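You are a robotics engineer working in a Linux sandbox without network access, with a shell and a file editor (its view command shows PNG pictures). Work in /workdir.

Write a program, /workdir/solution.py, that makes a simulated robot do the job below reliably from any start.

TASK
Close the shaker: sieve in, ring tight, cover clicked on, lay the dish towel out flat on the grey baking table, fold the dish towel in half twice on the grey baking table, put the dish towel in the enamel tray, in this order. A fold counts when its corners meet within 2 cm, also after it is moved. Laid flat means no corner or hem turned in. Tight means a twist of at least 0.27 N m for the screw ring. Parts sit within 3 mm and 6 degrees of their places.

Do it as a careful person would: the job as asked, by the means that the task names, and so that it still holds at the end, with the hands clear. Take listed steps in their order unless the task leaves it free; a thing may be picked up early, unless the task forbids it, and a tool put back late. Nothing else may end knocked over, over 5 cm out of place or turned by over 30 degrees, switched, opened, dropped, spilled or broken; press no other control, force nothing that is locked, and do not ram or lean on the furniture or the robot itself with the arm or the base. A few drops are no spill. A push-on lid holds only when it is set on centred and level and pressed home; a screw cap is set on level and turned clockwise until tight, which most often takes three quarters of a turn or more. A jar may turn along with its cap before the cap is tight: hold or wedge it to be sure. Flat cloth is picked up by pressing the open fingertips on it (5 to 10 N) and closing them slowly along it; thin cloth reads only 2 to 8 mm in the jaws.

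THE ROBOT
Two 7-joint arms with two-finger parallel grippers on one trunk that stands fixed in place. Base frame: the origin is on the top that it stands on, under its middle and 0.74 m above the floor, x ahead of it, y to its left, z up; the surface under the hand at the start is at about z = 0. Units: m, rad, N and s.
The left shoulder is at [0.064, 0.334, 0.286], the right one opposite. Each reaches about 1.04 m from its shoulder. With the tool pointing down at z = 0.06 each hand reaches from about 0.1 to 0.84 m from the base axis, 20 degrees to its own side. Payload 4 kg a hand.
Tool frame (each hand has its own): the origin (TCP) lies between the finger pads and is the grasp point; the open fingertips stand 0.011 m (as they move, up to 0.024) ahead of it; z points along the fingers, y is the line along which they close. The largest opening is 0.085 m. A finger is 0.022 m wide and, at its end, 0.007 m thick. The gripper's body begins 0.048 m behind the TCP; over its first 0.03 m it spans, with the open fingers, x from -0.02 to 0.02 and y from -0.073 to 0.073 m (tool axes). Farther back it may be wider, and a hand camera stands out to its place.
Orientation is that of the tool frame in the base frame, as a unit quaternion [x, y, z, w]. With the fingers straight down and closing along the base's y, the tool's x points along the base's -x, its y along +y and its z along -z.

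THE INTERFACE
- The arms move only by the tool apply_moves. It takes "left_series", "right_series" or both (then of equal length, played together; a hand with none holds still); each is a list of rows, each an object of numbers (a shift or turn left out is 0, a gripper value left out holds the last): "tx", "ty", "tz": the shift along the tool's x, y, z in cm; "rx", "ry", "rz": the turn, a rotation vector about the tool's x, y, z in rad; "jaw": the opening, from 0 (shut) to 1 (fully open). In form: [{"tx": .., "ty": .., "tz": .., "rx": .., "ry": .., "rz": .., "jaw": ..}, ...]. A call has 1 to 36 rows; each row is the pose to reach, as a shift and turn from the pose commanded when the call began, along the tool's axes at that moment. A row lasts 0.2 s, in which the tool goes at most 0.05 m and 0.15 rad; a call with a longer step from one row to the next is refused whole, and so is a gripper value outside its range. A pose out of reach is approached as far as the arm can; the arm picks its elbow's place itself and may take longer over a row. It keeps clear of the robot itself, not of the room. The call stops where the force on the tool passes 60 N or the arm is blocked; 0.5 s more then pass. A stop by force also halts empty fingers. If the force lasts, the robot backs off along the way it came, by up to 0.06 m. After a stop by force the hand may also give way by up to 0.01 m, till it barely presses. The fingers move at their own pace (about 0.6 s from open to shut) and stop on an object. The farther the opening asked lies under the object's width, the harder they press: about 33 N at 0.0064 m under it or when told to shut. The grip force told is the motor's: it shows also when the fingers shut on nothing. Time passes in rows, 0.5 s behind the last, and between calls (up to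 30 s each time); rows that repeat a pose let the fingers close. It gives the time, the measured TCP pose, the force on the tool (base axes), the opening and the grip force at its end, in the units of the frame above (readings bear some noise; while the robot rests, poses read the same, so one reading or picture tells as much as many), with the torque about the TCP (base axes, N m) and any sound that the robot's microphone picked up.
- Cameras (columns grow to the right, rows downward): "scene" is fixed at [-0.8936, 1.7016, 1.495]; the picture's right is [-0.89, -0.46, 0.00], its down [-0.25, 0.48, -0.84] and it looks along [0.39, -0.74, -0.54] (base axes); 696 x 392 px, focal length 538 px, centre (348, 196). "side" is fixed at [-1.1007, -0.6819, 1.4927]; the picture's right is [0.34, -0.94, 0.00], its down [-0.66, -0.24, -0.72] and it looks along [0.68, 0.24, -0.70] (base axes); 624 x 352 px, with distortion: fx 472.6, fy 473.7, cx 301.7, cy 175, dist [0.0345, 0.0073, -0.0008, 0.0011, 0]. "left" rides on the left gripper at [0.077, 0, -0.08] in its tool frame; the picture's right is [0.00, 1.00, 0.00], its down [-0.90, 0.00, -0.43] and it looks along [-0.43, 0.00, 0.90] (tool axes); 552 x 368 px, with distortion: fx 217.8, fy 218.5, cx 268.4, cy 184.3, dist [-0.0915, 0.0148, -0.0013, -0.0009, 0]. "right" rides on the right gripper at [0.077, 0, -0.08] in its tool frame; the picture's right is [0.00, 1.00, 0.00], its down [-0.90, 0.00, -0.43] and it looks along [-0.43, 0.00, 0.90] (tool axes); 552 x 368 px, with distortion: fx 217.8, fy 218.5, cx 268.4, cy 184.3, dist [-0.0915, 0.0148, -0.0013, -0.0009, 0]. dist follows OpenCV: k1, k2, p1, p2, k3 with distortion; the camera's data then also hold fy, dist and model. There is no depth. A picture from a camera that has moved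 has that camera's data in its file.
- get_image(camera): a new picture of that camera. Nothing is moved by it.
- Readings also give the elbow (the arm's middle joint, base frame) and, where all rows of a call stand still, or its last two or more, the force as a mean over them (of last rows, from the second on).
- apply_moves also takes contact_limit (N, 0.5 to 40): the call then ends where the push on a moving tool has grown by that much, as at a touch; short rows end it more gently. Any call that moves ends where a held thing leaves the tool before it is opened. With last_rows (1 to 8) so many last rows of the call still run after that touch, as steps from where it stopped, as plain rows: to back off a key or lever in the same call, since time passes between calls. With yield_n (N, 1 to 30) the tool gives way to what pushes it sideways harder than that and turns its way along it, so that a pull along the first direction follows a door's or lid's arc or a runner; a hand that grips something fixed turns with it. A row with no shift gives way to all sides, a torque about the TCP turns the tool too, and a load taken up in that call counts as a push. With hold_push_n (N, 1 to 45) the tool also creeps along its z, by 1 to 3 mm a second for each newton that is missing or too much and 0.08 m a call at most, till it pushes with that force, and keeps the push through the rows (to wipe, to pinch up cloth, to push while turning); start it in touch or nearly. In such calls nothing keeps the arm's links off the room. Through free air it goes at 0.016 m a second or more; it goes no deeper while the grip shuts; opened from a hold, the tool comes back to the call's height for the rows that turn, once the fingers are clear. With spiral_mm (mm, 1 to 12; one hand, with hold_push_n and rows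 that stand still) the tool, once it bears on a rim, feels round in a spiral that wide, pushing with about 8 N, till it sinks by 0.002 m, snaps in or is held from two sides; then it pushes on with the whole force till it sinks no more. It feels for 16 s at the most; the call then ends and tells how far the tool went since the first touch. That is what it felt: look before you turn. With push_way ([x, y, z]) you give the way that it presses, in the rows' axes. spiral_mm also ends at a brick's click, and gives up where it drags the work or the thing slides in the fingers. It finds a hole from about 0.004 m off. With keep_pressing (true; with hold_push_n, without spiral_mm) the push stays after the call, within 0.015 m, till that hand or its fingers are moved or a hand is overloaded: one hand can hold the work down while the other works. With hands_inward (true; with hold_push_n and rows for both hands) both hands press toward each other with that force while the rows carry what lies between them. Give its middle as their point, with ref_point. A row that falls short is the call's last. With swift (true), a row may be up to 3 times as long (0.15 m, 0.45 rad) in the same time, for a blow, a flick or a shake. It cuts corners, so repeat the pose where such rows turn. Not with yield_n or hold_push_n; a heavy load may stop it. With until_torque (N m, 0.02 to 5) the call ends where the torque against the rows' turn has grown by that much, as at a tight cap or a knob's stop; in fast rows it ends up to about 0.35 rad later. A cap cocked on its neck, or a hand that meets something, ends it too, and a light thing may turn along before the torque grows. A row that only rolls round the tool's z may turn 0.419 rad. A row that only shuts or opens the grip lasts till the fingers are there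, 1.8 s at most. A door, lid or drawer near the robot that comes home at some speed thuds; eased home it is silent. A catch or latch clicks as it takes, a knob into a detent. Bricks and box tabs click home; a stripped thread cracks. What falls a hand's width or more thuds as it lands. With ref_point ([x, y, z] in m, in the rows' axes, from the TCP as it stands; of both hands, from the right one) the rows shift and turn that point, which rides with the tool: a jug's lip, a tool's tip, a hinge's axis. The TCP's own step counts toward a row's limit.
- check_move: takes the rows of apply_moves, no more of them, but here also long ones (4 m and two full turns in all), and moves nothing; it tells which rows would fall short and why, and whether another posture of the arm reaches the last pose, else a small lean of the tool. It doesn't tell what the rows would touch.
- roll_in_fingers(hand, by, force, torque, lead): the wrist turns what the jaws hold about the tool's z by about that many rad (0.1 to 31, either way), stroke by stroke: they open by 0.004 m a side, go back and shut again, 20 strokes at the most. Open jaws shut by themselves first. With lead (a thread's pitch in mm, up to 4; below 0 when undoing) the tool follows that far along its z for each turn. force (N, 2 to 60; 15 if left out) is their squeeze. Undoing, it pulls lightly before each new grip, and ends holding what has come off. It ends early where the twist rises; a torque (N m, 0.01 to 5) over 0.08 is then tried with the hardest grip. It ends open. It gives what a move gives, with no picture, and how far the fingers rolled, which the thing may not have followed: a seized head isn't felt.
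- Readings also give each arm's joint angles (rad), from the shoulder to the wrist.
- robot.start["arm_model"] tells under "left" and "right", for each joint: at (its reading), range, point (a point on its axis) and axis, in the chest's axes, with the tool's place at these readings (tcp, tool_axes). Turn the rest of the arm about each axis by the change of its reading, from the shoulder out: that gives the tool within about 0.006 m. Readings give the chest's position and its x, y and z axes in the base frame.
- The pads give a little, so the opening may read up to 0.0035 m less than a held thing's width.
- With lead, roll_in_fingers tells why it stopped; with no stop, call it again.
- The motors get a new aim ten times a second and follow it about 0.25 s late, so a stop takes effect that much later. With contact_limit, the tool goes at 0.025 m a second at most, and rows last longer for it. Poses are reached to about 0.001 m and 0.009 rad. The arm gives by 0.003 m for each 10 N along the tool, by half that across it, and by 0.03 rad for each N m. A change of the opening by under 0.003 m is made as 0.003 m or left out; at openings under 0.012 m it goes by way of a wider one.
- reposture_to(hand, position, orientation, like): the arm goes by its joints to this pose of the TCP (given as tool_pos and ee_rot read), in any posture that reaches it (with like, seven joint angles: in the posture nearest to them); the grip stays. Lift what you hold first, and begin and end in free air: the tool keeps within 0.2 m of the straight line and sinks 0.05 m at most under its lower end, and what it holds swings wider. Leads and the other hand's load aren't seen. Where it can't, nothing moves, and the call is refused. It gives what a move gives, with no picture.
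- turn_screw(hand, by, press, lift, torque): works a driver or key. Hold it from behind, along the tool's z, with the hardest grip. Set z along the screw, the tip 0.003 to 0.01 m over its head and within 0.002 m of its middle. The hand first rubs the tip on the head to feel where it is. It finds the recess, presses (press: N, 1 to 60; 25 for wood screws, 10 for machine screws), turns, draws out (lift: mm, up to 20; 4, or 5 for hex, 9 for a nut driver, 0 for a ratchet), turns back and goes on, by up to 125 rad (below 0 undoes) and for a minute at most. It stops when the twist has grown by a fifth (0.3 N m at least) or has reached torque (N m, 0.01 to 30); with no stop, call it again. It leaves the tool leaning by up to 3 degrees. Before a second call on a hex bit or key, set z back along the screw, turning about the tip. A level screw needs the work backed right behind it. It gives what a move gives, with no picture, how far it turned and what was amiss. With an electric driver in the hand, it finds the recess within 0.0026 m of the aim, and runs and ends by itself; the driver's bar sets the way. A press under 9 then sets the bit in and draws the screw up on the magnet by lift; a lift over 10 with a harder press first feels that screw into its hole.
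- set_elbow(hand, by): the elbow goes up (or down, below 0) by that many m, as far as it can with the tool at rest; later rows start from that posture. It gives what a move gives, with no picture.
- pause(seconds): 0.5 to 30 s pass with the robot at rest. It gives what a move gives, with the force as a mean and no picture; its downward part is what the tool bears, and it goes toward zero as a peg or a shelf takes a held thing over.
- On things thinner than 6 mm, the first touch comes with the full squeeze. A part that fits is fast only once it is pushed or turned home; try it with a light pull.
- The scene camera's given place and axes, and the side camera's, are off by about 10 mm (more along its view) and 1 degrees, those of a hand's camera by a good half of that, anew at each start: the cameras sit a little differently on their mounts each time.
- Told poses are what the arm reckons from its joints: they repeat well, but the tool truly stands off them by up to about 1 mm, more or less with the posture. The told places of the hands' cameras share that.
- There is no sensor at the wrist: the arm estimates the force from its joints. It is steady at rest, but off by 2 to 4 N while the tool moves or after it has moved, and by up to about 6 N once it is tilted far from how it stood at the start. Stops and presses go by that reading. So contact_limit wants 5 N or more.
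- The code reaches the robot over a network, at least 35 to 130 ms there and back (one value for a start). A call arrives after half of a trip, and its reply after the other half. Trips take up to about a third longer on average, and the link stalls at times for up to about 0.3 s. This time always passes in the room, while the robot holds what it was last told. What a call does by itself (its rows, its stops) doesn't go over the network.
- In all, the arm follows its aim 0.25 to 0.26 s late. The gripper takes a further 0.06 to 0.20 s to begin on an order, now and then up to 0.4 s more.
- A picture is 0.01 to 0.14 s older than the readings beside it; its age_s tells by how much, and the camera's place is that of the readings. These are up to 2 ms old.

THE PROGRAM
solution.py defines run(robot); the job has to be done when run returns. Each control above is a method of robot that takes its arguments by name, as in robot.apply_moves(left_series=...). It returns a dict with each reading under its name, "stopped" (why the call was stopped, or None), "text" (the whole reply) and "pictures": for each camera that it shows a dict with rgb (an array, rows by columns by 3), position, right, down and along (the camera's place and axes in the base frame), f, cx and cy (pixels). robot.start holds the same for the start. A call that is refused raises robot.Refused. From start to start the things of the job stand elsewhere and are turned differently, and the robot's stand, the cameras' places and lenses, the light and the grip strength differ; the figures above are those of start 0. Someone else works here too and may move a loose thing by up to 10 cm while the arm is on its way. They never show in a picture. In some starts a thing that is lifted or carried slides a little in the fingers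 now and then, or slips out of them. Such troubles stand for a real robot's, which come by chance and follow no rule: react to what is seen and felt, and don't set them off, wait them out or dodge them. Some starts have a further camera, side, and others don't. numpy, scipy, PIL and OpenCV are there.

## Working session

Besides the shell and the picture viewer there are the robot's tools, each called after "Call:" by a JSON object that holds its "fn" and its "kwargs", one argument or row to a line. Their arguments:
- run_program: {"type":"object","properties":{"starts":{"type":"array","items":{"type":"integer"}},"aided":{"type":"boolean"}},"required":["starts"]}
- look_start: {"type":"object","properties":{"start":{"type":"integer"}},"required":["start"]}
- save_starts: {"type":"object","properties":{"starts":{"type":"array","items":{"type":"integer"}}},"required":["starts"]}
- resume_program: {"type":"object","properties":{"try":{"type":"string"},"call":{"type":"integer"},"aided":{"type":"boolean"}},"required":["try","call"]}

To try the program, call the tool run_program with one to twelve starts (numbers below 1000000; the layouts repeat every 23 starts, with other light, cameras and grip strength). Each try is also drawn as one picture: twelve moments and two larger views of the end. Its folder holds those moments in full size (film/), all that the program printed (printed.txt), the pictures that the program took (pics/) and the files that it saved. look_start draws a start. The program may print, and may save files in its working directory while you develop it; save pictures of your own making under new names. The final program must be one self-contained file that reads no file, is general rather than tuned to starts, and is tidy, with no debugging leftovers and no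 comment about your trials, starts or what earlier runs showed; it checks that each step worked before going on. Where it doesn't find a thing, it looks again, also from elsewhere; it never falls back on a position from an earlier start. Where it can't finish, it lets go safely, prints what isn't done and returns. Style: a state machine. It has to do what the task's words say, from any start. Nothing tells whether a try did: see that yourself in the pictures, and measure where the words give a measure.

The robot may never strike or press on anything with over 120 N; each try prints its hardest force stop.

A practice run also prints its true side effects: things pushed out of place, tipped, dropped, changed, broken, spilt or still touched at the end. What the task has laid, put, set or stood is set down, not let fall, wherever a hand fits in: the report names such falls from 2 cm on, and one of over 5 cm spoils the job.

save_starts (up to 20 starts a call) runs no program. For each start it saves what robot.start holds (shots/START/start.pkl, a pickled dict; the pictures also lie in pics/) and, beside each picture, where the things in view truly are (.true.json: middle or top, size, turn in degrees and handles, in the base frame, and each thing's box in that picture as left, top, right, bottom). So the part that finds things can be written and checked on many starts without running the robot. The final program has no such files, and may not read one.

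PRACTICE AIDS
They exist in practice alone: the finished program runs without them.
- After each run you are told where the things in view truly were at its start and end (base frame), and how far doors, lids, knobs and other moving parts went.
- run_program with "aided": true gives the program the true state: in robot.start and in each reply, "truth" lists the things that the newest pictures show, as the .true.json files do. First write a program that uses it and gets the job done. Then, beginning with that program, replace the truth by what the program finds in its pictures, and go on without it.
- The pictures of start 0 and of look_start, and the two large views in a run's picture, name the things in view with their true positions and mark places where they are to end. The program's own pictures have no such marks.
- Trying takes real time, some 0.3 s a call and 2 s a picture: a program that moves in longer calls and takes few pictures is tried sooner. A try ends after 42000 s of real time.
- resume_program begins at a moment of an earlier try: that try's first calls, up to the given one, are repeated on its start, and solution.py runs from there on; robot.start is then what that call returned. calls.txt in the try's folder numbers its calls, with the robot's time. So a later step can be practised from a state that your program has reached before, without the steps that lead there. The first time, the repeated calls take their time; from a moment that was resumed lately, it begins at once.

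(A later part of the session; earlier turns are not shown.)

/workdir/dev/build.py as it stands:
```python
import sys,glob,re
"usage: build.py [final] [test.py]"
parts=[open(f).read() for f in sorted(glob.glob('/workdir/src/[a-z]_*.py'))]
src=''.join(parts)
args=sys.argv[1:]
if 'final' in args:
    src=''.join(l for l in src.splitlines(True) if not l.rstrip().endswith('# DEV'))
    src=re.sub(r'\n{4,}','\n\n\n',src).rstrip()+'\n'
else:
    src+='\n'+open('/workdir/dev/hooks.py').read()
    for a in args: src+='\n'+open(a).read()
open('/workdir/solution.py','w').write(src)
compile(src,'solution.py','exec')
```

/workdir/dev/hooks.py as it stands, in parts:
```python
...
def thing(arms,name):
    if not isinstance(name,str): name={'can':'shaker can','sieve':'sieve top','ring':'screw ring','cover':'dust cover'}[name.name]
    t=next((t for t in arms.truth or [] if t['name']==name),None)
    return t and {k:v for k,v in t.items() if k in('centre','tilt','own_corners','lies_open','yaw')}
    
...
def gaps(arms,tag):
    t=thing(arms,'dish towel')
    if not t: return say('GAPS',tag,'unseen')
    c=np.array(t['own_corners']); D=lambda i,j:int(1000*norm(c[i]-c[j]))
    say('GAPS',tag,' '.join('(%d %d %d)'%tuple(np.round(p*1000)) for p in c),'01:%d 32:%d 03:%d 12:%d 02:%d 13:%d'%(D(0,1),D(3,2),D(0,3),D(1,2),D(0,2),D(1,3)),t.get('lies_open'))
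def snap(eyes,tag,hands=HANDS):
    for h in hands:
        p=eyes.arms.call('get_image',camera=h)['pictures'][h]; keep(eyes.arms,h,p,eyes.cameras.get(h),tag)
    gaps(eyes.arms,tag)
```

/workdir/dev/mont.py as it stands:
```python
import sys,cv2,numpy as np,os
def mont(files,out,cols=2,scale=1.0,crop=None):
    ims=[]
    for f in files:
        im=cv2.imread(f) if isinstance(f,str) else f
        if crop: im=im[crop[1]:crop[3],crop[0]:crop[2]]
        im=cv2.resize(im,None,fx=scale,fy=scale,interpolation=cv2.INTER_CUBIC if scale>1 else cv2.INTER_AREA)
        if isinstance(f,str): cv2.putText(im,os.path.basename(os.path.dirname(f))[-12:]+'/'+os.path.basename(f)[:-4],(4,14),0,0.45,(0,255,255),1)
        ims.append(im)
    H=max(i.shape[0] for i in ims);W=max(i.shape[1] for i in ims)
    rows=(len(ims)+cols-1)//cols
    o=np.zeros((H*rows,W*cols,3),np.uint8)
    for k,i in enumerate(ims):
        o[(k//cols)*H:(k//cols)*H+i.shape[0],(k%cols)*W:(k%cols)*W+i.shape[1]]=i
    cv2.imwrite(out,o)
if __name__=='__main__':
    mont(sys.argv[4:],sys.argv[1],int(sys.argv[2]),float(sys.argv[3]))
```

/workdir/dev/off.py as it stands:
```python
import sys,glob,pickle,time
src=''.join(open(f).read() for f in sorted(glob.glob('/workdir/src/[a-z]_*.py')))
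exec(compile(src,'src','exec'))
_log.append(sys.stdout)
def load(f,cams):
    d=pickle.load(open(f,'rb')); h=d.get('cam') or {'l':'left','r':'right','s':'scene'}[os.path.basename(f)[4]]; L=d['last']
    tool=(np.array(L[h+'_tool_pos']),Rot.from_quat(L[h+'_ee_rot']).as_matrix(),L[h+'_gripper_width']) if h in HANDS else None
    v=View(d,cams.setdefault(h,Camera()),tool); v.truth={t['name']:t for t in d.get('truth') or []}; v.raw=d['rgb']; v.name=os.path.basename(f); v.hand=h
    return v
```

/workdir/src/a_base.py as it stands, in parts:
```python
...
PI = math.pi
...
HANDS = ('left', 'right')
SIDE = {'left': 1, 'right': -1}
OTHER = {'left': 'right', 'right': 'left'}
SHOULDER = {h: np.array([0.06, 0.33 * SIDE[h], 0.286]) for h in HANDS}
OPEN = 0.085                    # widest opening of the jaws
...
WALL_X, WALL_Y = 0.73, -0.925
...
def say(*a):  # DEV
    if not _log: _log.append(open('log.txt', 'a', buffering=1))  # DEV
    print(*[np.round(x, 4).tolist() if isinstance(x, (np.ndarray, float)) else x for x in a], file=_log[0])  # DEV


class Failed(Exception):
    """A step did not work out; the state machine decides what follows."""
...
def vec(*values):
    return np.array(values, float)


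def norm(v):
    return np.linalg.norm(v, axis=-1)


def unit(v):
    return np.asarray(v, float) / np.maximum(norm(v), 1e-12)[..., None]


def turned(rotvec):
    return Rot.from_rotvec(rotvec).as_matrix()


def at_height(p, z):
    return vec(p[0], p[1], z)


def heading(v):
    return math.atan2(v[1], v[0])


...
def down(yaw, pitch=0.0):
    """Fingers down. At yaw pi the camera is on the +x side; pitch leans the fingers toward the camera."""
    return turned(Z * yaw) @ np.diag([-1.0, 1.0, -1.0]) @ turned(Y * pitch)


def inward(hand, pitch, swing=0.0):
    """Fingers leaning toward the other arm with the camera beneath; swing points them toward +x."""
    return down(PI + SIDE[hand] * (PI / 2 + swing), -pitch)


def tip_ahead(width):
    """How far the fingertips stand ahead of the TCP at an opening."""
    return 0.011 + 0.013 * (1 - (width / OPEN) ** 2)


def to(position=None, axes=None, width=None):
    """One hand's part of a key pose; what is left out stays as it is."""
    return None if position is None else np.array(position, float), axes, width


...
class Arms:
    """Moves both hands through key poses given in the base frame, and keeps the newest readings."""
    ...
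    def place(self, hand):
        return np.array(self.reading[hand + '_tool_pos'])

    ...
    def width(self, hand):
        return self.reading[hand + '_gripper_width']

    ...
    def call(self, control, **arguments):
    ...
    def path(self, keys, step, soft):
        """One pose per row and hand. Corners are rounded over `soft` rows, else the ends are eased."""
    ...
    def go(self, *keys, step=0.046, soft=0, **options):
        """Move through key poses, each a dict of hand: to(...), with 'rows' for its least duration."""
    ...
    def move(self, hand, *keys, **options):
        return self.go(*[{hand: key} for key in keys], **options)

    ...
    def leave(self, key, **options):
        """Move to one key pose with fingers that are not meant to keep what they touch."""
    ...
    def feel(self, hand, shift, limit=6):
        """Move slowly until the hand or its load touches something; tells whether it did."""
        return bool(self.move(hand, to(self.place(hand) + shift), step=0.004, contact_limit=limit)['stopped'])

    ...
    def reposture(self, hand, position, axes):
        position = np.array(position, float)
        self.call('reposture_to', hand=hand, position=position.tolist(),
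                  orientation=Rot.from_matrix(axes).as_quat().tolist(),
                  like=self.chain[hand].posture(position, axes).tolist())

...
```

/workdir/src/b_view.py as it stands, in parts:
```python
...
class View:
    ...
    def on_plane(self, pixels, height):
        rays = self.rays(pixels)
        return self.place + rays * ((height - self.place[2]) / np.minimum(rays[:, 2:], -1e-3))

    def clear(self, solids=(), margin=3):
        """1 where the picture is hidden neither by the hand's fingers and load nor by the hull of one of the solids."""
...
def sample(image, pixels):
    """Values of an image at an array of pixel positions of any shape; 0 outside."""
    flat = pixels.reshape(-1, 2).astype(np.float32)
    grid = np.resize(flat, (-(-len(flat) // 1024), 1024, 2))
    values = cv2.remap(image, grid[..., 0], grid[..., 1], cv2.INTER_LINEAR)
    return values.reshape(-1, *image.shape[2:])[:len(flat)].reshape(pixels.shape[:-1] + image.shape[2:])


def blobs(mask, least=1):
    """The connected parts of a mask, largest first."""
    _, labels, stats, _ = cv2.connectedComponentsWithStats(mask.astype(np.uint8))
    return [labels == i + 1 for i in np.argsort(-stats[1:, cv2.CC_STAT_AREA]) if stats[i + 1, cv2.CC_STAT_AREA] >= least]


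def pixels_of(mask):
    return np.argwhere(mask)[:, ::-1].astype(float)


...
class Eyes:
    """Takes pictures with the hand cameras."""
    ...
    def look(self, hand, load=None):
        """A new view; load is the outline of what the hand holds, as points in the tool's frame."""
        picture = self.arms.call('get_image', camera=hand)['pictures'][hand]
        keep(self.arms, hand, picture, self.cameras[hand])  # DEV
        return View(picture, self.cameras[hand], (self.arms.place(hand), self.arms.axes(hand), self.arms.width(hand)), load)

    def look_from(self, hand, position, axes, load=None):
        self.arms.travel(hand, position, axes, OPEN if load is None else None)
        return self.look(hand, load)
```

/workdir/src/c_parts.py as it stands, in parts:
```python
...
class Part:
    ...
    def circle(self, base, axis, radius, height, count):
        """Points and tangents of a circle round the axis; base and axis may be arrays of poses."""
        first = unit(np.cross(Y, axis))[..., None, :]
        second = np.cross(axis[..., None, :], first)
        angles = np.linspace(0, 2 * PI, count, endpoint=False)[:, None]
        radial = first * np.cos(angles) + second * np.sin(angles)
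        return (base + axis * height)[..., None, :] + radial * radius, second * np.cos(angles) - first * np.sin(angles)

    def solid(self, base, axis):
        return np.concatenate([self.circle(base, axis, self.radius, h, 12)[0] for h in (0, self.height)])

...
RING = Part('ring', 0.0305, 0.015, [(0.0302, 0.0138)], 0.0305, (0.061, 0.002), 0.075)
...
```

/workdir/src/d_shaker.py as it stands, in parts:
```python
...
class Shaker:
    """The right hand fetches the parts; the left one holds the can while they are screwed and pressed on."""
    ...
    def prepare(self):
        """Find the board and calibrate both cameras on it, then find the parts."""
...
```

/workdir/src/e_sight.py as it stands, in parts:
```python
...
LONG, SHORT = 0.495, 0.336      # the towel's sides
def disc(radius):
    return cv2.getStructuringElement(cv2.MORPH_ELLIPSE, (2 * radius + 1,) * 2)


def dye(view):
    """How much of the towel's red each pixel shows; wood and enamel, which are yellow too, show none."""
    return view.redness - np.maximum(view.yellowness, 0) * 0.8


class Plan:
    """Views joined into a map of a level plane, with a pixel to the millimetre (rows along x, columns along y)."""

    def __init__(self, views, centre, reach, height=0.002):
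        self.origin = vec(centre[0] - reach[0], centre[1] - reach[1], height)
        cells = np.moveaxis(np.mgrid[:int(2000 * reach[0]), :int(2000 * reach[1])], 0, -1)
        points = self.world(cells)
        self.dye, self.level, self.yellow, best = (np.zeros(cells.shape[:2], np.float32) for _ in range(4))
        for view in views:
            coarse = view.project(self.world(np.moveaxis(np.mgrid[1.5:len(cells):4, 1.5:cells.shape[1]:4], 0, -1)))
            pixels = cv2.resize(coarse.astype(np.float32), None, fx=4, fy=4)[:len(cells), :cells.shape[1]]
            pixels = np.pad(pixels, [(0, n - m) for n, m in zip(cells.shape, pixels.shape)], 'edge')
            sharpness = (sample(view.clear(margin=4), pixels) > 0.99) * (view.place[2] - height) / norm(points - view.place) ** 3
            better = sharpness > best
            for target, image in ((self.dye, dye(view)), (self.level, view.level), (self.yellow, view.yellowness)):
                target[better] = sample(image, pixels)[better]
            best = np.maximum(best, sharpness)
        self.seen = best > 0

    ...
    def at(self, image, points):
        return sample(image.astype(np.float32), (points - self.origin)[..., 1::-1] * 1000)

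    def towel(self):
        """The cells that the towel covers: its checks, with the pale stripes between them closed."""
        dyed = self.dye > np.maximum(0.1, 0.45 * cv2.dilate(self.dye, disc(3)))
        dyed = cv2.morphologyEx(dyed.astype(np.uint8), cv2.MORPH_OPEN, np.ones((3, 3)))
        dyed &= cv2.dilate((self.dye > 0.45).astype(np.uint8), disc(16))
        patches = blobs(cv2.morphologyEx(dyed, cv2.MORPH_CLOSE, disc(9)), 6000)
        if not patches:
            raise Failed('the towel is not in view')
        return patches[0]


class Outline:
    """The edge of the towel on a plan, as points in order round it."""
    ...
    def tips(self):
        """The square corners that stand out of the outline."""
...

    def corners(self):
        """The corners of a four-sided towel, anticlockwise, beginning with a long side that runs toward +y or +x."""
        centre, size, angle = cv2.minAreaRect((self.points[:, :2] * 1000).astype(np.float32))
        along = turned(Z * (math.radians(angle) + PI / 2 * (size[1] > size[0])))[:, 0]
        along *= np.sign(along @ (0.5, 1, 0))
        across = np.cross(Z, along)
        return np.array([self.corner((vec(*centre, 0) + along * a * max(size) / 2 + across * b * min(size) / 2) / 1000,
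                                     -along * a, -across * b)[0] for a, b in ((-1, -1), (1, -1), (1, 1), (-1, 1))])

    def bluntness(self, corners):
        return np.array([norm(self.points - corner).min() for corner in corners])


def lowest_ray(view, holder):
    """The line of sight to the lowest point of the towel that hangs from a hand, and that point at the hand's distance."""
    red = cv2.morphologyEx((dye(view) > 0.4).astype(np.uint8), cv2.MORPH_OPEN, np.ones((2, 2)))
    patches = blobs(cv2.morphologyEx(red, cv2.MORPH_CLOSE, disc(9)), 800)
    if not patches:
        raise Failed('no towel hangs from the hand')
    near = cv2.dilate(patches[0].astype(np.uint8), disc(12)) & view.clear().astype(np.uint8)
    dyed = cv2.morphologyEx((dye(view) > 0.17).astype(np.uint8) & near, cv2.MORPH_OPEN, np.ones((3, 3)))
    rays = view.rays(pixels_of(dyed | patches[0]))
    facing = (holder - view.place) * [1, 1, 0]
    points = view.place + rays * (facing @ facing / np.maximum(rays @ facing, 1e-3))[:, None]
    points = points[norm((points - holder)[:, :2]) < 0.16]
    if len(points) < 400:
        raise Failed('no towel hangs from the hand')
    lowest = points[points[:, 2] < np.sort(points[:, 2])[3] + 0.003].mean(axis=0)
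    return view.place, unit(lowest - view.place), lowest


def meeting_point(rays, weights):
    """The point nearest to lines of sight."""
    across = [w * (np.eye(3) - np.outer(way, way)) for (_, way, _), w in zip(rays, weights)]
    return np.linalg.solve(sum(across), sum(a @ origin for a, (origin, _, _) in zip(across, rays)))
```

```bash
cd /workdir && python3 - <<'E'
import re
s=open('src/e_sight.py').read()
s=s.replace('''    def __init__(self, views, centre, reach, height=0.002):''','''    def __init__(self, views, centre, reach, solids=(), height=0.002):''')
s=s.replace("sample(view.clear(margin=4), pixels)","sample(view.clear(solids, 4), pixels)")
s=s.replace('''    def towel(self):''','''    def grain(self, points, way):
        """How well the checks round these points run along and across a direction, from -1 to 1."""
        smooth = cv2.GaussianBlur(self.dye, (0, 0), 1.5)
        slope = (cv2.Sobel(smooth, -1, 0, 1) + 1j * cv2.Sobel(smooth, -1, 1, 0)) * np.exp(-1j * heading(way))
        power = np.abs(slope) ** 2 * cv2.erode(self.seen.astype(np.uint8), disc(5))
        fit, total = (self.at(cv2.blur(image, (36, 36)), points) for image in (power * np.cos(4 * np.angle(slope)), power))
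        return fit / (total + 1e-4)

    def towel(self):''')
s=s.replace('''    def corners(self):''','''    def free_hem(self):
        """A long hem that lies straight and uncovered: its two ends and the way into the towel. None if there is none."""
        found = []
        for tip, first, second in self.tips():
            for along, inside in ((first, second), (second, first)):
                near = self.points[np.abs((self.points - tip) @ np.cross(Z, along)) < 0.03]
                end = near[np.argmax(near @ along)]
                if LONG - 0.06 < norm(end - tip) < LONG + 0.025:
                    strip = tip + inside * 0.028 + np.linspace(0.08, 0.8, 16)[:, None] * (end - tip)
                    found.append((self.plan.grain(strip, end - tip).mean(), (tip, end), inside))
                    say('hem', tip, end, norm(end - tip), found[-1][0])  # DEV
        fit, ends, inside = max(found, key=lambda hem: hem[0], default=(0, None, None))
        return (ends, inside) if fit > 0.55 else None

    def corners(self):''')
s=s.replace('''def lowest_ray(view, holder):''','''def red_patch(view, solids=()):
    """Where the towel lies as one view shows it, as points of the table; None if it does not show."""
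    red = cv2.morphologyEx(((dye(view) > 0.45) * view.clear(solids)).astype(np.uint8), cv2.MORPH_OPEN, np.ones((2, 2)))
    for patch in blobs(cv2.morphologyEx(red, cv2.MORPH_CLOSE, disc(6)), 300)[:2]:
        points = view.on_plane(pixels_of(patch), 0.02) * [1, 1, 0]
        x, y, _ = np.median(points, axis=0)
        if -0.07 < x < WALL_X and WALL_Y < y < 0.47:
            return points
    return None


def lowest_ray(view, holder):''')
open('src/e_sight.py','w').write(s)
E
cat > src/f_towel.py <<'E'


# ---------------------------------------------------------------- handling the towel

def touching(point, axes, width, clearance):
    """Where the TCP stands when the lowest corners of the pads are just over a point of the table."""
    return at_height(point, clearance) - axes[:, 2] * tip_ahead(width) + axes[:, 0] * np.clip(0.11 * axes[2, 0], -0.011, 0.011)


def leaned(axes, angle):
    """A hand's axes with the fingers leaning further toward +x."""
    return turned(-Y * angle) @ axes


def pitch_to_reach(hand, point):
    """How far the fingers must lean away from the shoulder (below 0: toward it) to reach a point of the table."""
    distance = norm((point - SHOULDER[hand])[:2])
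    return math.asin(np.clip((distance - np.clip(distance, 0.29, 0.67)) / 0.31, -0.6, 0.6))


class Towel:
    """Untangles, spreads and folds the towel on the free part of the table in front of both arms."""

    HANG = {h: (vec(0.31, 0.06 * SIDE[h], 0.76), inward(h, 1.5, 0.3)) for h in HANDS}
    WATCH = {h: (vec(0.36, 0.17 * SIDE[h], 0.24), inward(h, PI / 2)) for h in HANDS}
    SURVEY = {h: (vec(0.49, 0.18 * SIDE[h], 0.28), inward(h, 0)) for h in HANDS}
    NEAR = 0.315                # where the near hem is laid

    def __init__(self, arms, eyes):
        self.arms, self.eyes = arms, eyes
        self.red_things = []    # outlines of what must not be taken for the towel

    # -- seeing

    def take_posture(self):
        for hand in HANDS:
            self.arms.reposture(hand, *self.SURVEY[hand])

    def survey(self, *before):
        """Look down on the working area with both cameras."""
        self.arms.go(*before, {h: to(*self.SURVEY[h], OPEN) for h in HANDS})
        outline = Outline(Plan([self.eyes.look(h) for h in HANDS], (0.48, 0), (0.25, 0.38), self.red_things))
        draw(self.arms, outline)  # DEV
        return outline

    def find(self):
        """Points of the towel, wherever it lies."""
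        stations = [('right', (0.38, -0.2, 0.22), down(1.1 * PI)), *[(h, *self.SURVEY[h]) for h in HANDS],
                    ('right', (0.42, -0.6, 0.28), down(0.8 * PI, 0.1)), ('left', (0.38, 0.3, 0.28), down(PI))]
        for hand, position, axes in stations:
            points = red_patch(self.eyes.look_from(hand, vec(*position), axes), self.red_things)
            if points is not None:
                return points
        raise Failed('the towel was not found')

    # -- gripping

    def check_hold(self, *hands):
        for hand in hands:
            if self.arms.width(hand) < 0.0006:
                raise Failed(f'the {hand} hand does not hold the towel')

    def pinch(self, spots, width, push=7, clearance=0.004, before=()):
        """Pinch the cloth up from the table; spots gives a point and the hand's axes for each hand."""
        arms = self.arms
        goals = {h: touching(point, axes, width, clearance) for h, (point, axes) in spots.items()}
        arms.go(*before, {h: to(goals[h] + Z * 0.06, spots[h][1], width) for h in spots}, {h: to(goals[h]) for h in spots})
        rows = [{}] * 3 + [{'jaw': float(w / OPEN)} for w in np.arange(width - 0.01, 0.008, -0.01)] + [{'jaw': 0}]
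        arms.call('apply_moves', **{h + '_series': rows for h in spots}, hold_push_n=push)
        self.check_hold(*spots)

    def set_free(self, gap=0.024, sweep=0.035):
        """Open the jaws on the table and brush back what they held."""
        arms = self.arms
        arms.go({**{h: to(width=gap) for h in HANDS}, 'rows': 3})
        arms.leave({h: to(arms.place(h) - X * sweep) for h in HANDS}, step=0.012)
        arms.leave({h: to(at_height(arms.place(h) + X * 0.01, 0.08)) for h in HANDS})

    # -- untangling

    def lift(self):
        """Take the towel at its edge and let it hang; tells by which hand."""
        arms, points = self.arms, self.find()
        hand = 'left' if np.median(points[:, 1]) > 0.05 else 'right'
        other, rim = OTHER[hand], points[cv2.convexHull(points[:, :2].astype(np.float32), returnPoints=False).ravel()]
        spot = rim[np.argmin(np.abs(norm((rim - SHOULDER[hand])[:, :2]) - 0.42) + np.maximum(0.3 - rim[:, 0], 0))]
        spot = spot + unit(points[norm(points - spot) < 0.06].mean(axis=0) - spot) * 0.02
        axes = down(heading(spot - SHOULDER[hand]) + PI, pitch_to_reach(hand, spot))
        say('lift', hand, spot, thing(arms, 'dish towel'))  # DEV
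        above = touching(spot, axes, 0.06, 0.04)
        arms.go({hand: to(above + Z * 0.1, axes, 0.06), other: to(*self.WATCH[other], OPEN)}, {hand: to(above)})
        arms.feel(hand, -Z * 0.034, 8)
        arms.call('apply_moves', **{hand + '_series': [{}] + [{'jaw': j} for j in (0.5, 0.3, 0.15, 0)]}, hold_push_n=7)
        self.check_hold(hand)
        arms.move(hand, to(at_height(arms.place(hand), 0.15), width=0),
                  to((0.35, 0.15 * SIDE[hand], 0.42), inward(hand, 1.0)), to(*self.HANG[hand]), soft=4)
        self.check_hold(hand)
        return hand

    def take_tip(self, hand):
        """Grip the lowest corner of the towel that hangs from the other hand; tells how far the hands are apart."""
        arms, side = self.arms, SIDE[hand]
        holder = arms.place(OTHER[hand])
        for _ in range(3):
            rays = [lowest_ray(self.eyes.look(hand), holder)]
            tip = rays[0][2]
            say('far', tip, lowest(arms))  # DEV
            arms.move(hand, to(tip + vec(0.09, 0.1 * side, 0.06), inward(hand, PI / 2, -0.3), OPEN))
            rays.append(lowest_ray(self.eyes.look(hand), holder))
            tip = meeting_point(rays, (1, 2))
            say('side', tip, lowest(arms))  # DEV
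            axes = inward(hand, 1.65, -0.2 - 3.5 * max(0, 0.3 - tip[0]))
            arms.move(hand, to(tip + Z * 0.018 - axes[:, 2] * 0.075, axes))
            rays.append(lowest_ray(self.eyes.look(hand), tip))
            tip = meeting_point(rays[1:], (1, 3))
            say('near', tip, lowest(arms))  # DEV
            arms.go({hand: to(tip + Z * 0.014 - axes[:, 2] * 0.002)}, {hand: to(width=0)}, step=0.025)
            snap(self.eyes, 'got', [hand])  # DEV
            if arms.width(hand) > 0.0006:
                return norm(arms.place(hand) - holder)
            arms.go({hand: to(width=OPEN), 'rows': 2}, {hand: to(*self.WATCH[hand])})
            self.check_hold(OTHER[hand])
        raise Failed("the towel's corner could not be caught")

    def swap(self, lower):
        """The upper hand lets go, and the towel hangs from the one that was the lower."""
        upper, side = OTHER[lower], SIDE[lower]
        self.arms.go({lower: to((0.40, 0.10 * side, 0.33), inward(lower, 0.7)), upper: to((0.40, -0.14 * side, 0.36), inward(upper, 0.9))})
        self.check_hold(lower)
        self.arms.go({upper: to(width=OPEN)},
                     {lower: to((0.35, 0.1 * side, 0.48), inward(lower, 1.1)), upper: to((0.38, -0.25 * side, 0.28), inward(upper, 1.3))},
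                     {lower: to(*self.HANG[lower]), upper: to(*self.WATCH[upper])}, soft=4)
        self.check_hold(lower)

    def untangle(self):
        """Hand over hand until two opposite corners are held, then lay the towel down doubled along that diagonal."""
        arms, lower = self.arms, OTHER[self.lift()]
        for turn in range(5):
            length = self.take_tip(lower)
            say('length', length)  # DEV
            if turn and length > 0.47:
                break
            self.swap(lower)
            lower = OTHER[lower]
        else:
            raise Failed('the towel stays tangled')
        upper, side = OTHER[lower], SIDE[lower]

        def both(x, z, pitch):
            return {h: to((x, SIDE[h] * (length / 2 + 0.005), z), inward(h, pitch)) for h in HANDS}

        arms.go({lower: to((0.40, 0.12 * side, 0.28), inward(lower, 1.1)), upper: to((0.36, -0.22 * side, 0.55), inward(upper, 1.3))},
                both(0.52, 0.36, 0.7), both(0.65, 0.33, 0.6), soft=3)
        self.check_hold(*HANDS)
        snap(self.eyes, 'diag', ['left'])  # DEV
        arms.go(both(0.57, 0.25, 0.6), both(0.38, 0.06, 0.3), both(0.34, 0.033, 0.2), soft=3)
        self.set_free(sweep=0.01)

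    # -- spreading

    def spread(self, ends, inside):
        """Lift the towel by the ends of a long hem, and lay it out toward the robot."""
        arms = self.arms
        ends = dict(zip(HANDS, sorted(ends, key=lambda end: -end[1])))
        along = unit(ends['left'] - ends['right'])
        self.pinch({h: (ends[h] - along * SIDE[h] * 0.014 + inside * 0.006, down(heading(-along * SIDE[h]))) for h in HANDS}, 0.04)
        snap(self.eyes, 'shut')  # DEV
        middle, half = (ends['left'] + ends['right']) / 2, norm(ends['left'] - ends['right']) / 2 - 0.014

        def both(x, z, lean):
            axes = {h: leaned(inward(h, 0), lean) for h in HANDS}
            return {h: to(vec(x, SIDE[h] * half, z) - axes[h][:, 2] * tip_ahead(0), axes[h]) for h in HANDS}

        lifted = {h: to(at_height(middle + along * SIDE[h] * (half - 0.005), 0.14)) for h in HANDS}
        half = min(half, 0.225)
        arms.go(lifted, both(0.55, 0.3, 0.4), both(0.6, 0.38, 0.6), soft=3)
        self.check_hold(*HANDS)
        snap(self.eyes, 'up')  # DEV
        arms.go({h: to(arms.place(h) + Y * SIDE[h] * (0.236 - half)) for h in HANDS}, step=0.001, contact_limit=6)
        half = (arms.place('left') - arms.place('right'))[1] / 2 - 0.002
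        snap(self.eyes, 'taut', ['left'])  # DEV
        near = self.NEAR
        arms.go(both(near + 0.37, 0.35, 0.6), both(near + 0.275, 0.28, 0.5), both(near + 0.185, 0.19, 0.35),
                both(near + 0.02, 0.025, -0.1), both(near, 0.006, -0.15), soft=3)
        self.check_hold(*HANDS)
        snap(self.eyes, 'laid')  # DEV
        self.set_free()
E
cat >> dev/hooks.py <<'E'
def lowest(arms):
    t=thing(arms,'dish towel')
    if not t: return 'unseen'
    c=np.array(t['own_corners']); return 'true', int(c[:,2].argmin()), c[c[:,2].argmin()].tolist()
def draw(arms,o):
    p=o.plan; im=cv2.applyColorMap(np.clip((p.dye+0.2)*200,0,255).astype(np.uint8),cv2.COLORMAP_TURBO)
    for q,tr in zip(((o.points-p.origin)*1000).astype(int),o.true): im[q[0],q[1]]=255*tr
    t=thing(arms,'dish towel')
    for i,c in enumerate(t['own_corners'] if t else []):
        q=((np.array(c)-p.origin)*1000).astype(int); cv2.circle(im,(int(q[1]),int(q[0])),2,(255,0,255),-1)
    cv2.imwrite('p%03dmap.png'%arms.calls,im[::-1,::-1]); gaps(arms,'survey')
def start_no(): return int(os.getcwd().split('start')[-1])
def setup(robot,cached=True):
    arms=Arms(robot); eyes=Eyes(arms); towel=Towel(arms,eyes); f='/workdir/dev/state_%d.pkl'%start_no()
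    if not os.path.exists(f):
        sh=Shaker(arms,eyes); sh.prepare()
        pickle.dump(({h:(c.mount,c.grey) for h,c in eyes.cameras.items()},sh.can,[RING.solid(*sh.loose[RING])] if RING in sh.loose else []),open(f,'wb'))
    cams,can,towel.red_things=pickle.load(open(f,'rb'))
    for h in HANDS: eyes.cameras[h].mount,eyes.cameras[h].grey=cams[h]
    return arms,eyes,towel
E
cat > dev/t.py <<'E'
def run(robot):
    arms,eyes,towel=setup(robot)
    towel.take_posture()
    for _ in range(2):
        try:
            towel.untangle(); o=towel.survey(); hem=o.free_hem()
            if hem: break
        except Failed as e:
            say('FAILED',e); return
    towel.spread(*hem)
    o=towel.survey(); c=o.corners(); say('corners',c,o.bluntness(c),o.area)
E
python3 dev/build.py dev/t.py && python3 - <<'E'
exec(open('/workdir/dev/off.py').read())
cams={}
v=load('/workdir/runs/008_start0/p003rtop.pkl',cams); t=time.time()
o=Outline(Plan([v],(0.48,0),(0.25,0.38))); print(o.free_hem(),time.time()-t)
v=load('/workdir/runs/007_start0/p003rheap.pkl',cams); p=red_patch(v); print(p.min(0),p.max(0))
E
```

```text
None 0.11670827865600586
[ 0.10968078 -0.26657287  0.        ] [ 0.35392126 -0.13519193  0.        ]
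```

```bash
cd /workdir && python3 - <<'E'
exec(open('/workdir/dev/off.py').read())
np.set_printoptions(precision=3,suppress=True)
cams={}
v=load('/workdir/runs/008_start0/p003rtop.pkl',cams); t=time.time()
o=Outline(Plan([v],(0.48,0),(0.25,0.38)))
print(v.truth['dish towel']['own_corners'])
for tip,a,b in o.tips():
    for along,inside in((a,b),(b,a)):
        near = o.points[np.abs((o.points - tip) @ np.cross(Z, along)) < 0.03]; end=near[np.argmax(near@along)]
        strip = tip + inside * 0.028 + np.linspace(0.08, 0.8, 16)[:, None] * along*LONG
        print(tip,along,end,norm(end-tip),o.plan.grain(strip,along).round(1))
E
```

```text
[[0.351, -0.288, 0.001], [0.621, 0.086, 0.001], [0.358, 0.265, 0.044], [0.604, -0.081, 0.002]]
[ 0.605 -0.069  0.   ] [-0.718 -0.696 -0.   ] [ 0.35  -0.275  0.   ] 0.32797898022671657 [ 0.4  0.5  0.5  0.6  0.4  0.5  0.6  0.5  0.5  0.5  0.5  0.6  0.5  0.1
 -0.  -0. ]
[ 0.605 -0.069  0.   ] [-0.614  0.789 -0.   ] [0.435 0.198 0.   ] 0.3170079834410199 [ 0.5  0.5  0.3  0.4  0.4  0.4  0.4  0.3  0.2  0.1  0.1 -0.   0.   0.
 -0.  -0. ]
```

```bash
cd /workdir && python3 - <<'E'
s=open('src/e_sight.py').read()
s=s.replace('''        fit, total = (self.at(cv2.blur(image, (36, 36)), points) for image in (power * np.cos(4 * np.angle(slope)), power))
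        return fit / (total + 1e-4)''','''        fit, misfit = (self.at(cv2.blur(power * wave(4 * np.angle(slope)), (36, 36)), points) for wave in (np.cos, np.sin))
        return fit / (np.hypot(fit, misfit) + 1e-3)''')
s=s.replace("if fit > 0.55 else None","if fit > 0.65 else None")
open('src/e_sight.py','w').write(s)
E
python3 dev/build.py dev/t.py
```

```text
(no output)
```

Call:
{"fn": "run_program", "kwargs": {
  "starts": [3,6],
  "aided": true
}}

```text
start 3: the program ran to its end; ended at 282 s after 144 calls; force stops 0; side effects: dish towel is still touched; picture: runs/033_start3/film.png
truly, at the start (base frame, m): sieve top middle [0.226, 0.212, 0.022], turned 130.0 degrees; screw ring middle [0.041, 0.22, 0.02], turned -144.0 degrees; dust cover middle [0.112, 0.088, 0.019], turned 70.0 degrees; dish towel middle [0.156, -0.186, 0.025], its own corners [[0.227, -0.292, 0.001], [0.125, -0.169, 0.001], [0.03, -0.14, 0.003], [0.232, -0.243, 0.026]], 15% lying open; grey baking table top [0.33, -0.23, 0.0], turned 90.0 degrees; towel tray top [0.129, -0.594, 0.004], turned -90.0 degrees; enamel tray middle [0.129, -0.594, 0.014], turned -90.0 degrees
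truly, at the end (base frame, m): sieve top middle [0.226, 0.212, 0.022], turned 130.0 degrees; screw ring middle [0.041, 0.22, 0.02], turned -144.0 degrees; dust cover middle [0.112, 0.088, 0.019], turned 70.0 degrees; dish towel middle [0.318, 0.022, 0.661], its own corners [[0.334, 0.012, 0.507], [0.337, 0.059, 0.642], [0.292, 0.062, 0.509], [0.355, -0.031, 0.486]], 11% lying open; grey baking table top [0.33, -0.23, 0.0], turned 90.0 degrees; towel tray top [0.129, -0.594, 0.004], turned -90.0 degrees; shaker can middle [0.195, 0.125, 0.055], turned -90.0 degrees

start 6: the program crashed; ended at 238 s after 125 calls; force stops 0; side effects: none; picture: runs/033_start6/film.png
truly, at the start (base frame, m): sieve top middle [0.216, 0.207, 0.022], turned -63.0 degrees; screw ring middle [0.049, 0.214, 0.02], turned 28.0 degrees; dust cover middle [0.107, 0.112, 0.019], turned 44.0 degrees; dish towel middle [0.157, -0.206, 0.027], its own corners [[0.221, -0.309, 0.001], [0.12, -0.196, 0.001], [0.02, -0.173, 0.002], [0.231, -0.275, 0.044]], 15% lying open; grey baking table top [0.33, -0.23, 0.0], turned 90.0 degrees; towel tray top [0.133, -0.656, 0.004], turned -70.0 degrees; enamel tray middle [0.133, -0.656, 0.014], turned -70.0 degrees; shaker can middle [0.195, 0.125, 0.055], turned -90.0 degrees
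truly, at the end (base frame, m): sieve top middle [0.216, 0.207, 0.022], turned -63.0 degrees; screw ring middle [0.049, 0.214, 0.02], turned 28.0 degrees; dust cover middle [0.107, 0.112, 0.019], turned 44.0 degrees; dish towel middle [0.396, -0.028, 0.005], its own corners [[0.301, -0.248, 0.003], [0.314, 0.224, 0.02], [0.615, 0.173, 0.001], [0.447, -0.294, 0.002]], 74% lying open; grey baking table top [0.33, -0.23, 0.0], turned 90.0 degrees; towel tray top [0.133, -0.656, 0.004], turned -70.0 degrees; shaker can middle [0.195, 0.125, 0.055], turned -90.0 degrees; small drying board middle [0.135, 0.16, 0.006], turned -90.0 degrees
truly, parts that move: pink mailer front wall turns from 90 (shut) to 0 (open) degrees: 0 at the start, 0 to 0 on the way, 0 at the end; pink mailer right front ear turns from 90 (shut) to 0 (open) degrees: -0 at the start, -0 to -0 on the way, -0 at the end; pink mailer right outer wall turns from 90 (shut) to 0 (open) degrees: -0 at the start, -0 to -0 on the way, -0 at the end; pink mailer left front ear turns from 90 (shut) to 0 (open) degrees: -0 at the start, -0 to -0 on the way, -0 at the end; pink mailer back wall turns from 90 (shut) to 0 (open) degrees: -0 at the start, -0 to -0 on the way, -0 at the end; pink mailer left outer wall turns from 90 (shut) to 0 (open) degrees: 0 at the start, 0 to 0 on the way, 0 at the end; pink mailer right inner wall turns from 90 (shut) to 0 (open) degrees: 0 at the start, 0 to 0 on the way, 0 at the end; pink mailer left lid wing turns from 90 (shut) to 0 (open) degrees: 0 at the start, 0 to 0 on the way, 0 at the end
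Traceback (most recent call last):
  File "solution.py", line 1452, in run
    o=towel.survey(); c=o.corners(); say('corners',c,o.bluntness(c),o.area)
                        ~~~~~~~~~^^
  File "solution.py", line 1170, in corners
    return np.array([self.corner((vec(*centre, 0) + along * a * max(size) / 2 + across * b * min(size) / 2) / 1000,
                     ~~~~~~~~~~~^^^^^^^^^^^^^^^^^^^^^^^^^^^^^^^^^^^^^^^^^^^^^^^^^^^^^^^^^^^^^^^^^^^^^^^^^^^^^^^^^^^
  File "solution.py", line 1131, in corner
    (p, first), (q, second) = (self.line(tip + way * 0.022, tip + way * span) for way in (first, second))
    ^^^^^^^^^^^^^^^^^^^^^^^
  File "solution.py", line 1131, in <genexpr>
    (p, first), (q, second) = (self.line(tip + way * 0.022, tip + way * span) for way in (first, second))
                               ~~~~~~~~~^^^^^^^^^^^^^^^^^^^^^^^^^^^^^^^^^^^^^
  File "solution.py", line 1124, in line
    raise Failed("the towel's edge is not in view")
<run_path>.Failed: the towel's edge is not in view
```

```bash
cd /workdir; for s in 3 6; do echo == $s; grep -vE "^[0-9]+ (apply|get_i|repos|pic)|^calib|^search|^can" runs/033_start$s/log.txt | cut -c1-170 | grep -v "GAPS got"; done; python3 dev/mont.py v/m.png 4 0.62 runs/033_start3/p*got.png $(ls runs/033_start3/p*[lr].png | tail -15)
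```

```text
== 3
lift right [0.2637, -0.2212, 0.0] {'centre': [0.156, -0.186, 0.025], 'own_corners': [[0.227, -0.292, 0.001], [0.125, -0.169, 0.001], [0.03, -0.14, 0.003], [0.232, -0.243,
far [0.2723, -0.0585, 0.3366] ('true', 2, [0.277, -0.051, 0.319])
side [0.2798, -0.0178, 0.3173] ('true', 2, [0.272, -0.055, 0.32])
near [0.3009, 0.0021, 0.3124] ('true', 2, [0.272, -0.057, 0.32])
length 0.4377
far [0.3406, 0.064, 0.3127] ('true', 0, [0.34, 0.057, 0.296])
side [0.3428, 0.0621, 0.3085] ('true', 0, [0.352, 0.049, 0.294])
near [0.3594, 0.0363, 0.3072] ('true', 0, [0.358, 0.037, 0.294])
length 0.4426
far [0.3102, -0.0608, 0.3038] ('true', 2, [0.3, -0.066, 0.264])
side [0.3322, -0.0361, 0.3511] ('true', 2, [0.317, -0.011, 0.262])
near [0.359, 0.0664, 0.2966] ('true', 2, [0.313, -0.027, 0.262])
far [0.3091, -0.0607, 0.283] ('true', 2, [0.314, -0.022, 0.261])
side [0.308, -0.0376, 0.2851] ('true', 2, [0.315, -0.022, 0.261])
near [0.3168, -0.0168, 0.2899] ('true', 2, [0.308, -0.022, 0.262])
length 0.4591
far [0.371, 0.0684, 0.2861] ('true', 0, [0.376, 0.03, 0.26])
side [0.3645, -0.0128, 0.2686] ('true', 0, [0.363, -0.013, 0.262])
near [0.3591, -0.0098, 0.2717] ('true', 0, [0.366, -0.007, 0.262])
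length 0.4828
GAPS diag (651 -272 324) (642 160 116) (648 273 297) (636 -108 60) 01:479 32:448 03:311 12:213 02:545 13:273 0.22
GAPS survey (321 -267 21) (527 138 3) (330 296 2) (583 -104 2) 01:454 32:473 03:309 12:252 02:563 13:248 0.46
hem [0.5792, -0.102, 0.0] [0.329, 0.293, 0.0] 0.4676 -0.290848
lift right [0.4392, -0.1612, 0.0] {'centre': [0.416, 0.014, 0.009], 'own_corners': [[0.321, -0.267, 0.021], [0.527, 0.138, 0.003], [0.33, 0.296, 0.002], [0.583, -0.104, 0
far [0.3336, -0.0653, 0.2897] ('true', 1, [0.359, -0.048, 0.283])
side [0.3328, -0.0298, 0.2834] ('true', 1, [0.354, -0.048, 0.283])
near [0.3311, -0.0359, 0.2808] ('true', 1, [0.352, -0.046, 0.283])
far [0.2934, -0.0592, 0.3307] ('true', 1, [0.408, 0.158, 0.234])
side [0.2531, -0.2214, 0.4297] ('true', 1, [0.368, -0.019, 0.271])
near [0.307, -0.0587, 0.368] ('true', 1, [0.295, -0.122, 0.292])
length 0.376
far [0.336, 0.0625, 0.3827] ('true', 3, [0.334, 0.057, 0.368])
side [0.3332, 0.0363, 0.3718] ('true', 3, [0.33, 0.039, 0.368])
near [0.328, 0.0365, 0.3752] ('true', 3, [0.329, 0.03, 0.367])
length 0.3736
far [0.329, -0.061, 0.3626] ('true', 1, [0.349, 0.089, 0.259])
side [0.334, -0.0109, 0.3294] ('true', 1, [0.324, 0.074, 0.254])
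near [0.2863, -0.0189, 0.3338] ('true', 1, [0.328, 0.057, 0.251])
length 0.4138
far [0.3581, 0.0668, 0.4015] ('true', 3, [0.348, -0.065, 0.326])
side [0.3467, -0.0236, 0.3638] ('true', 3, [0.352, -0.037, 0.322])
near [0.3428, -0.0174, 0.3415] ('true', 3, [0.35, -0.033, 0.321])
length 0.4129
far [0.2594, -0.0531, 0.3603] ('true', 1, [0.326, 0.078, 0.273])
side [0.2606, -0.1985, 0.46] ('true', 1, [0.322, 0.053, 0.269])
near [0.3063, -0.0655, 0.3981] ('true', 1, [0.281, -0.145, 0.303])
length 0.3483
FAILED the towel stays tangled
== 6
lift right [0.2574, -0.2289, 0.0] {'centre': [0.157, -0.206, 0.027], 'own_corners': [[0.221, -0.309, 0.001], [0.12, -0.196, 0.001], [0.02, -0.173, 0.002], [0.231, -0.275,
far [0.3363, -0.0649, 0.5191] ('true', 2, [0.34, 0.016, 0.417])
side [0.3406, -0.0268, 0.4731] ('true', 2, [0.34, 0.022, 0.418])
near [0.3008, -0.0971, 0.4512] ('true', 2, [0.338, 0.02, 0.417])
length 0.2949
far [0.2957, 0.0571, 0.3105] ('true', 0, [0.302, -0.002, 0.272])
side [0.3145, 0.0346, 0.2879] ('true', 0, [0.303, 0.061, 0.271])
near [0.3096, 0.0574, 0.2824] ('true', 0, [0.305, 0.058, 0.271])
length 0.4651
far [0.3536, -0.0661, 0.2717] ('true', 2, [0.356, -0.005, 0.244])
side [0.3547, -0.0063, 0.2489] ('true', 2, [0.34, -0.023, 0.243])
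near [0.3448, -0.024, 0.2421] ('true', 2, [0.344, -0.049, 0.244])
far [0.3412, -0.0641, 0.2554] ('true', 2, [0.345, -0.047, 0.243])
side [0.3422, -0.041, 0.2482] ('true', 2, [0.34, -0.045, 0.243])
near [0.3383, -0.0471, 0.2483] ('true', 2, [0.34, -0.047, 0.243])
length 0.4986
GAPS diag (652 -269 313) (636 105 82) (650 261 307) (623 -115 94) 01:439 32:432 03:269 12:274 02:530 13:220 0.22
GAPS survey (338 -298 1) (554 112 1) (346 290 1) (544 -112 3) 01:463 32:448 03:277 12:273 02:588 13:224 0.53
hem [0.5509, 0.1118, 0.0] [0.344, -0.292, 0.0] 0.4537 -0.32012534
lift right [0.4522, -0.1888, 0.0] {'centre': [0.41, -0.003, 0.005], 'own_corners': [[0.338, -0.298, 0.001], [0.554, 0.112, 0.001], [0.346, 0.29, 0.001], [0.544, -0.112, 0
far [0.3696, -0.0672, 0.3309] ('true', 2, [0.289, -0.004, 0.281])
side [0.3625, 0.019, 0.2932] ('true', 2, [0.286, -0.037, 0.28])
near [0.2854, -0.0341, 0.2878] ('true', 2, [0.284, -0.035, 0.28])
length 0.4586
far [0.3914, 0.0716, 0.2842] ('true', 0, [0.383, 0.03, 0.258])
side [0.3915, 0.0498, 0.2697] ('true', 0, [0.37, 0.075, 0.258])
near [0.3847, 0.0667, 0.2634] ('true', 0, [0.377, 0.087, 0.259])
length 0.489
GAPS diag (637 -248 301) (657 155 89) (652 264 317) (633 -144 130) 01:455 32:449 03:200 12:252 02:512 13:302 0.26
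GAPS survey (326 -253 1) (582 146 1) (292 247 1) (500 -137 3) 01:474 32:436 03:209 12:307 02:501 13:294 0.41
hem [0.4138, -0.2491, 0.0] [0.497, 0.19, 0.0] 0.4469 -0.3709824
hem [0.5785, 0.1463, 0.0] [0.388, -0.25, 0.0] 0.4397 0.79153776
GAPS shut (340 -265 4) (574 149 2) (302 252 1) (500 -137 3) 01:475 32:436 03:204 12:290 02:518 13:295 0.4
GAPS up (609 -249 344) (599 223 377) (581 218 62) (643 -219 169) 01:473 32:454 03:180 12:315 02:546 13:490 0.17
    | stopped in row 33 (left hand): the force on the tool changed by as much as was asked; the commanded pose now lies on the row's line, as far along as the tool got
GAPS taut (583 -244 341) (600 247 376) (601 210 66) (621 -259 172) 01:492 32:481 03:173 12:312 02:531 13:545 0.12
GAPS laid (334 -243 1) (314 245 8) (620 197 1) (488 -281 2) 01:488 32:495 03:158 12:309 02:524 13:554 0.73
GAPS survey (301 -248 3) (314 224 20) (615 173 1) (447 -294 2) 01:472 32:496 03:153 12:305 02:525 13:535 0.74
```

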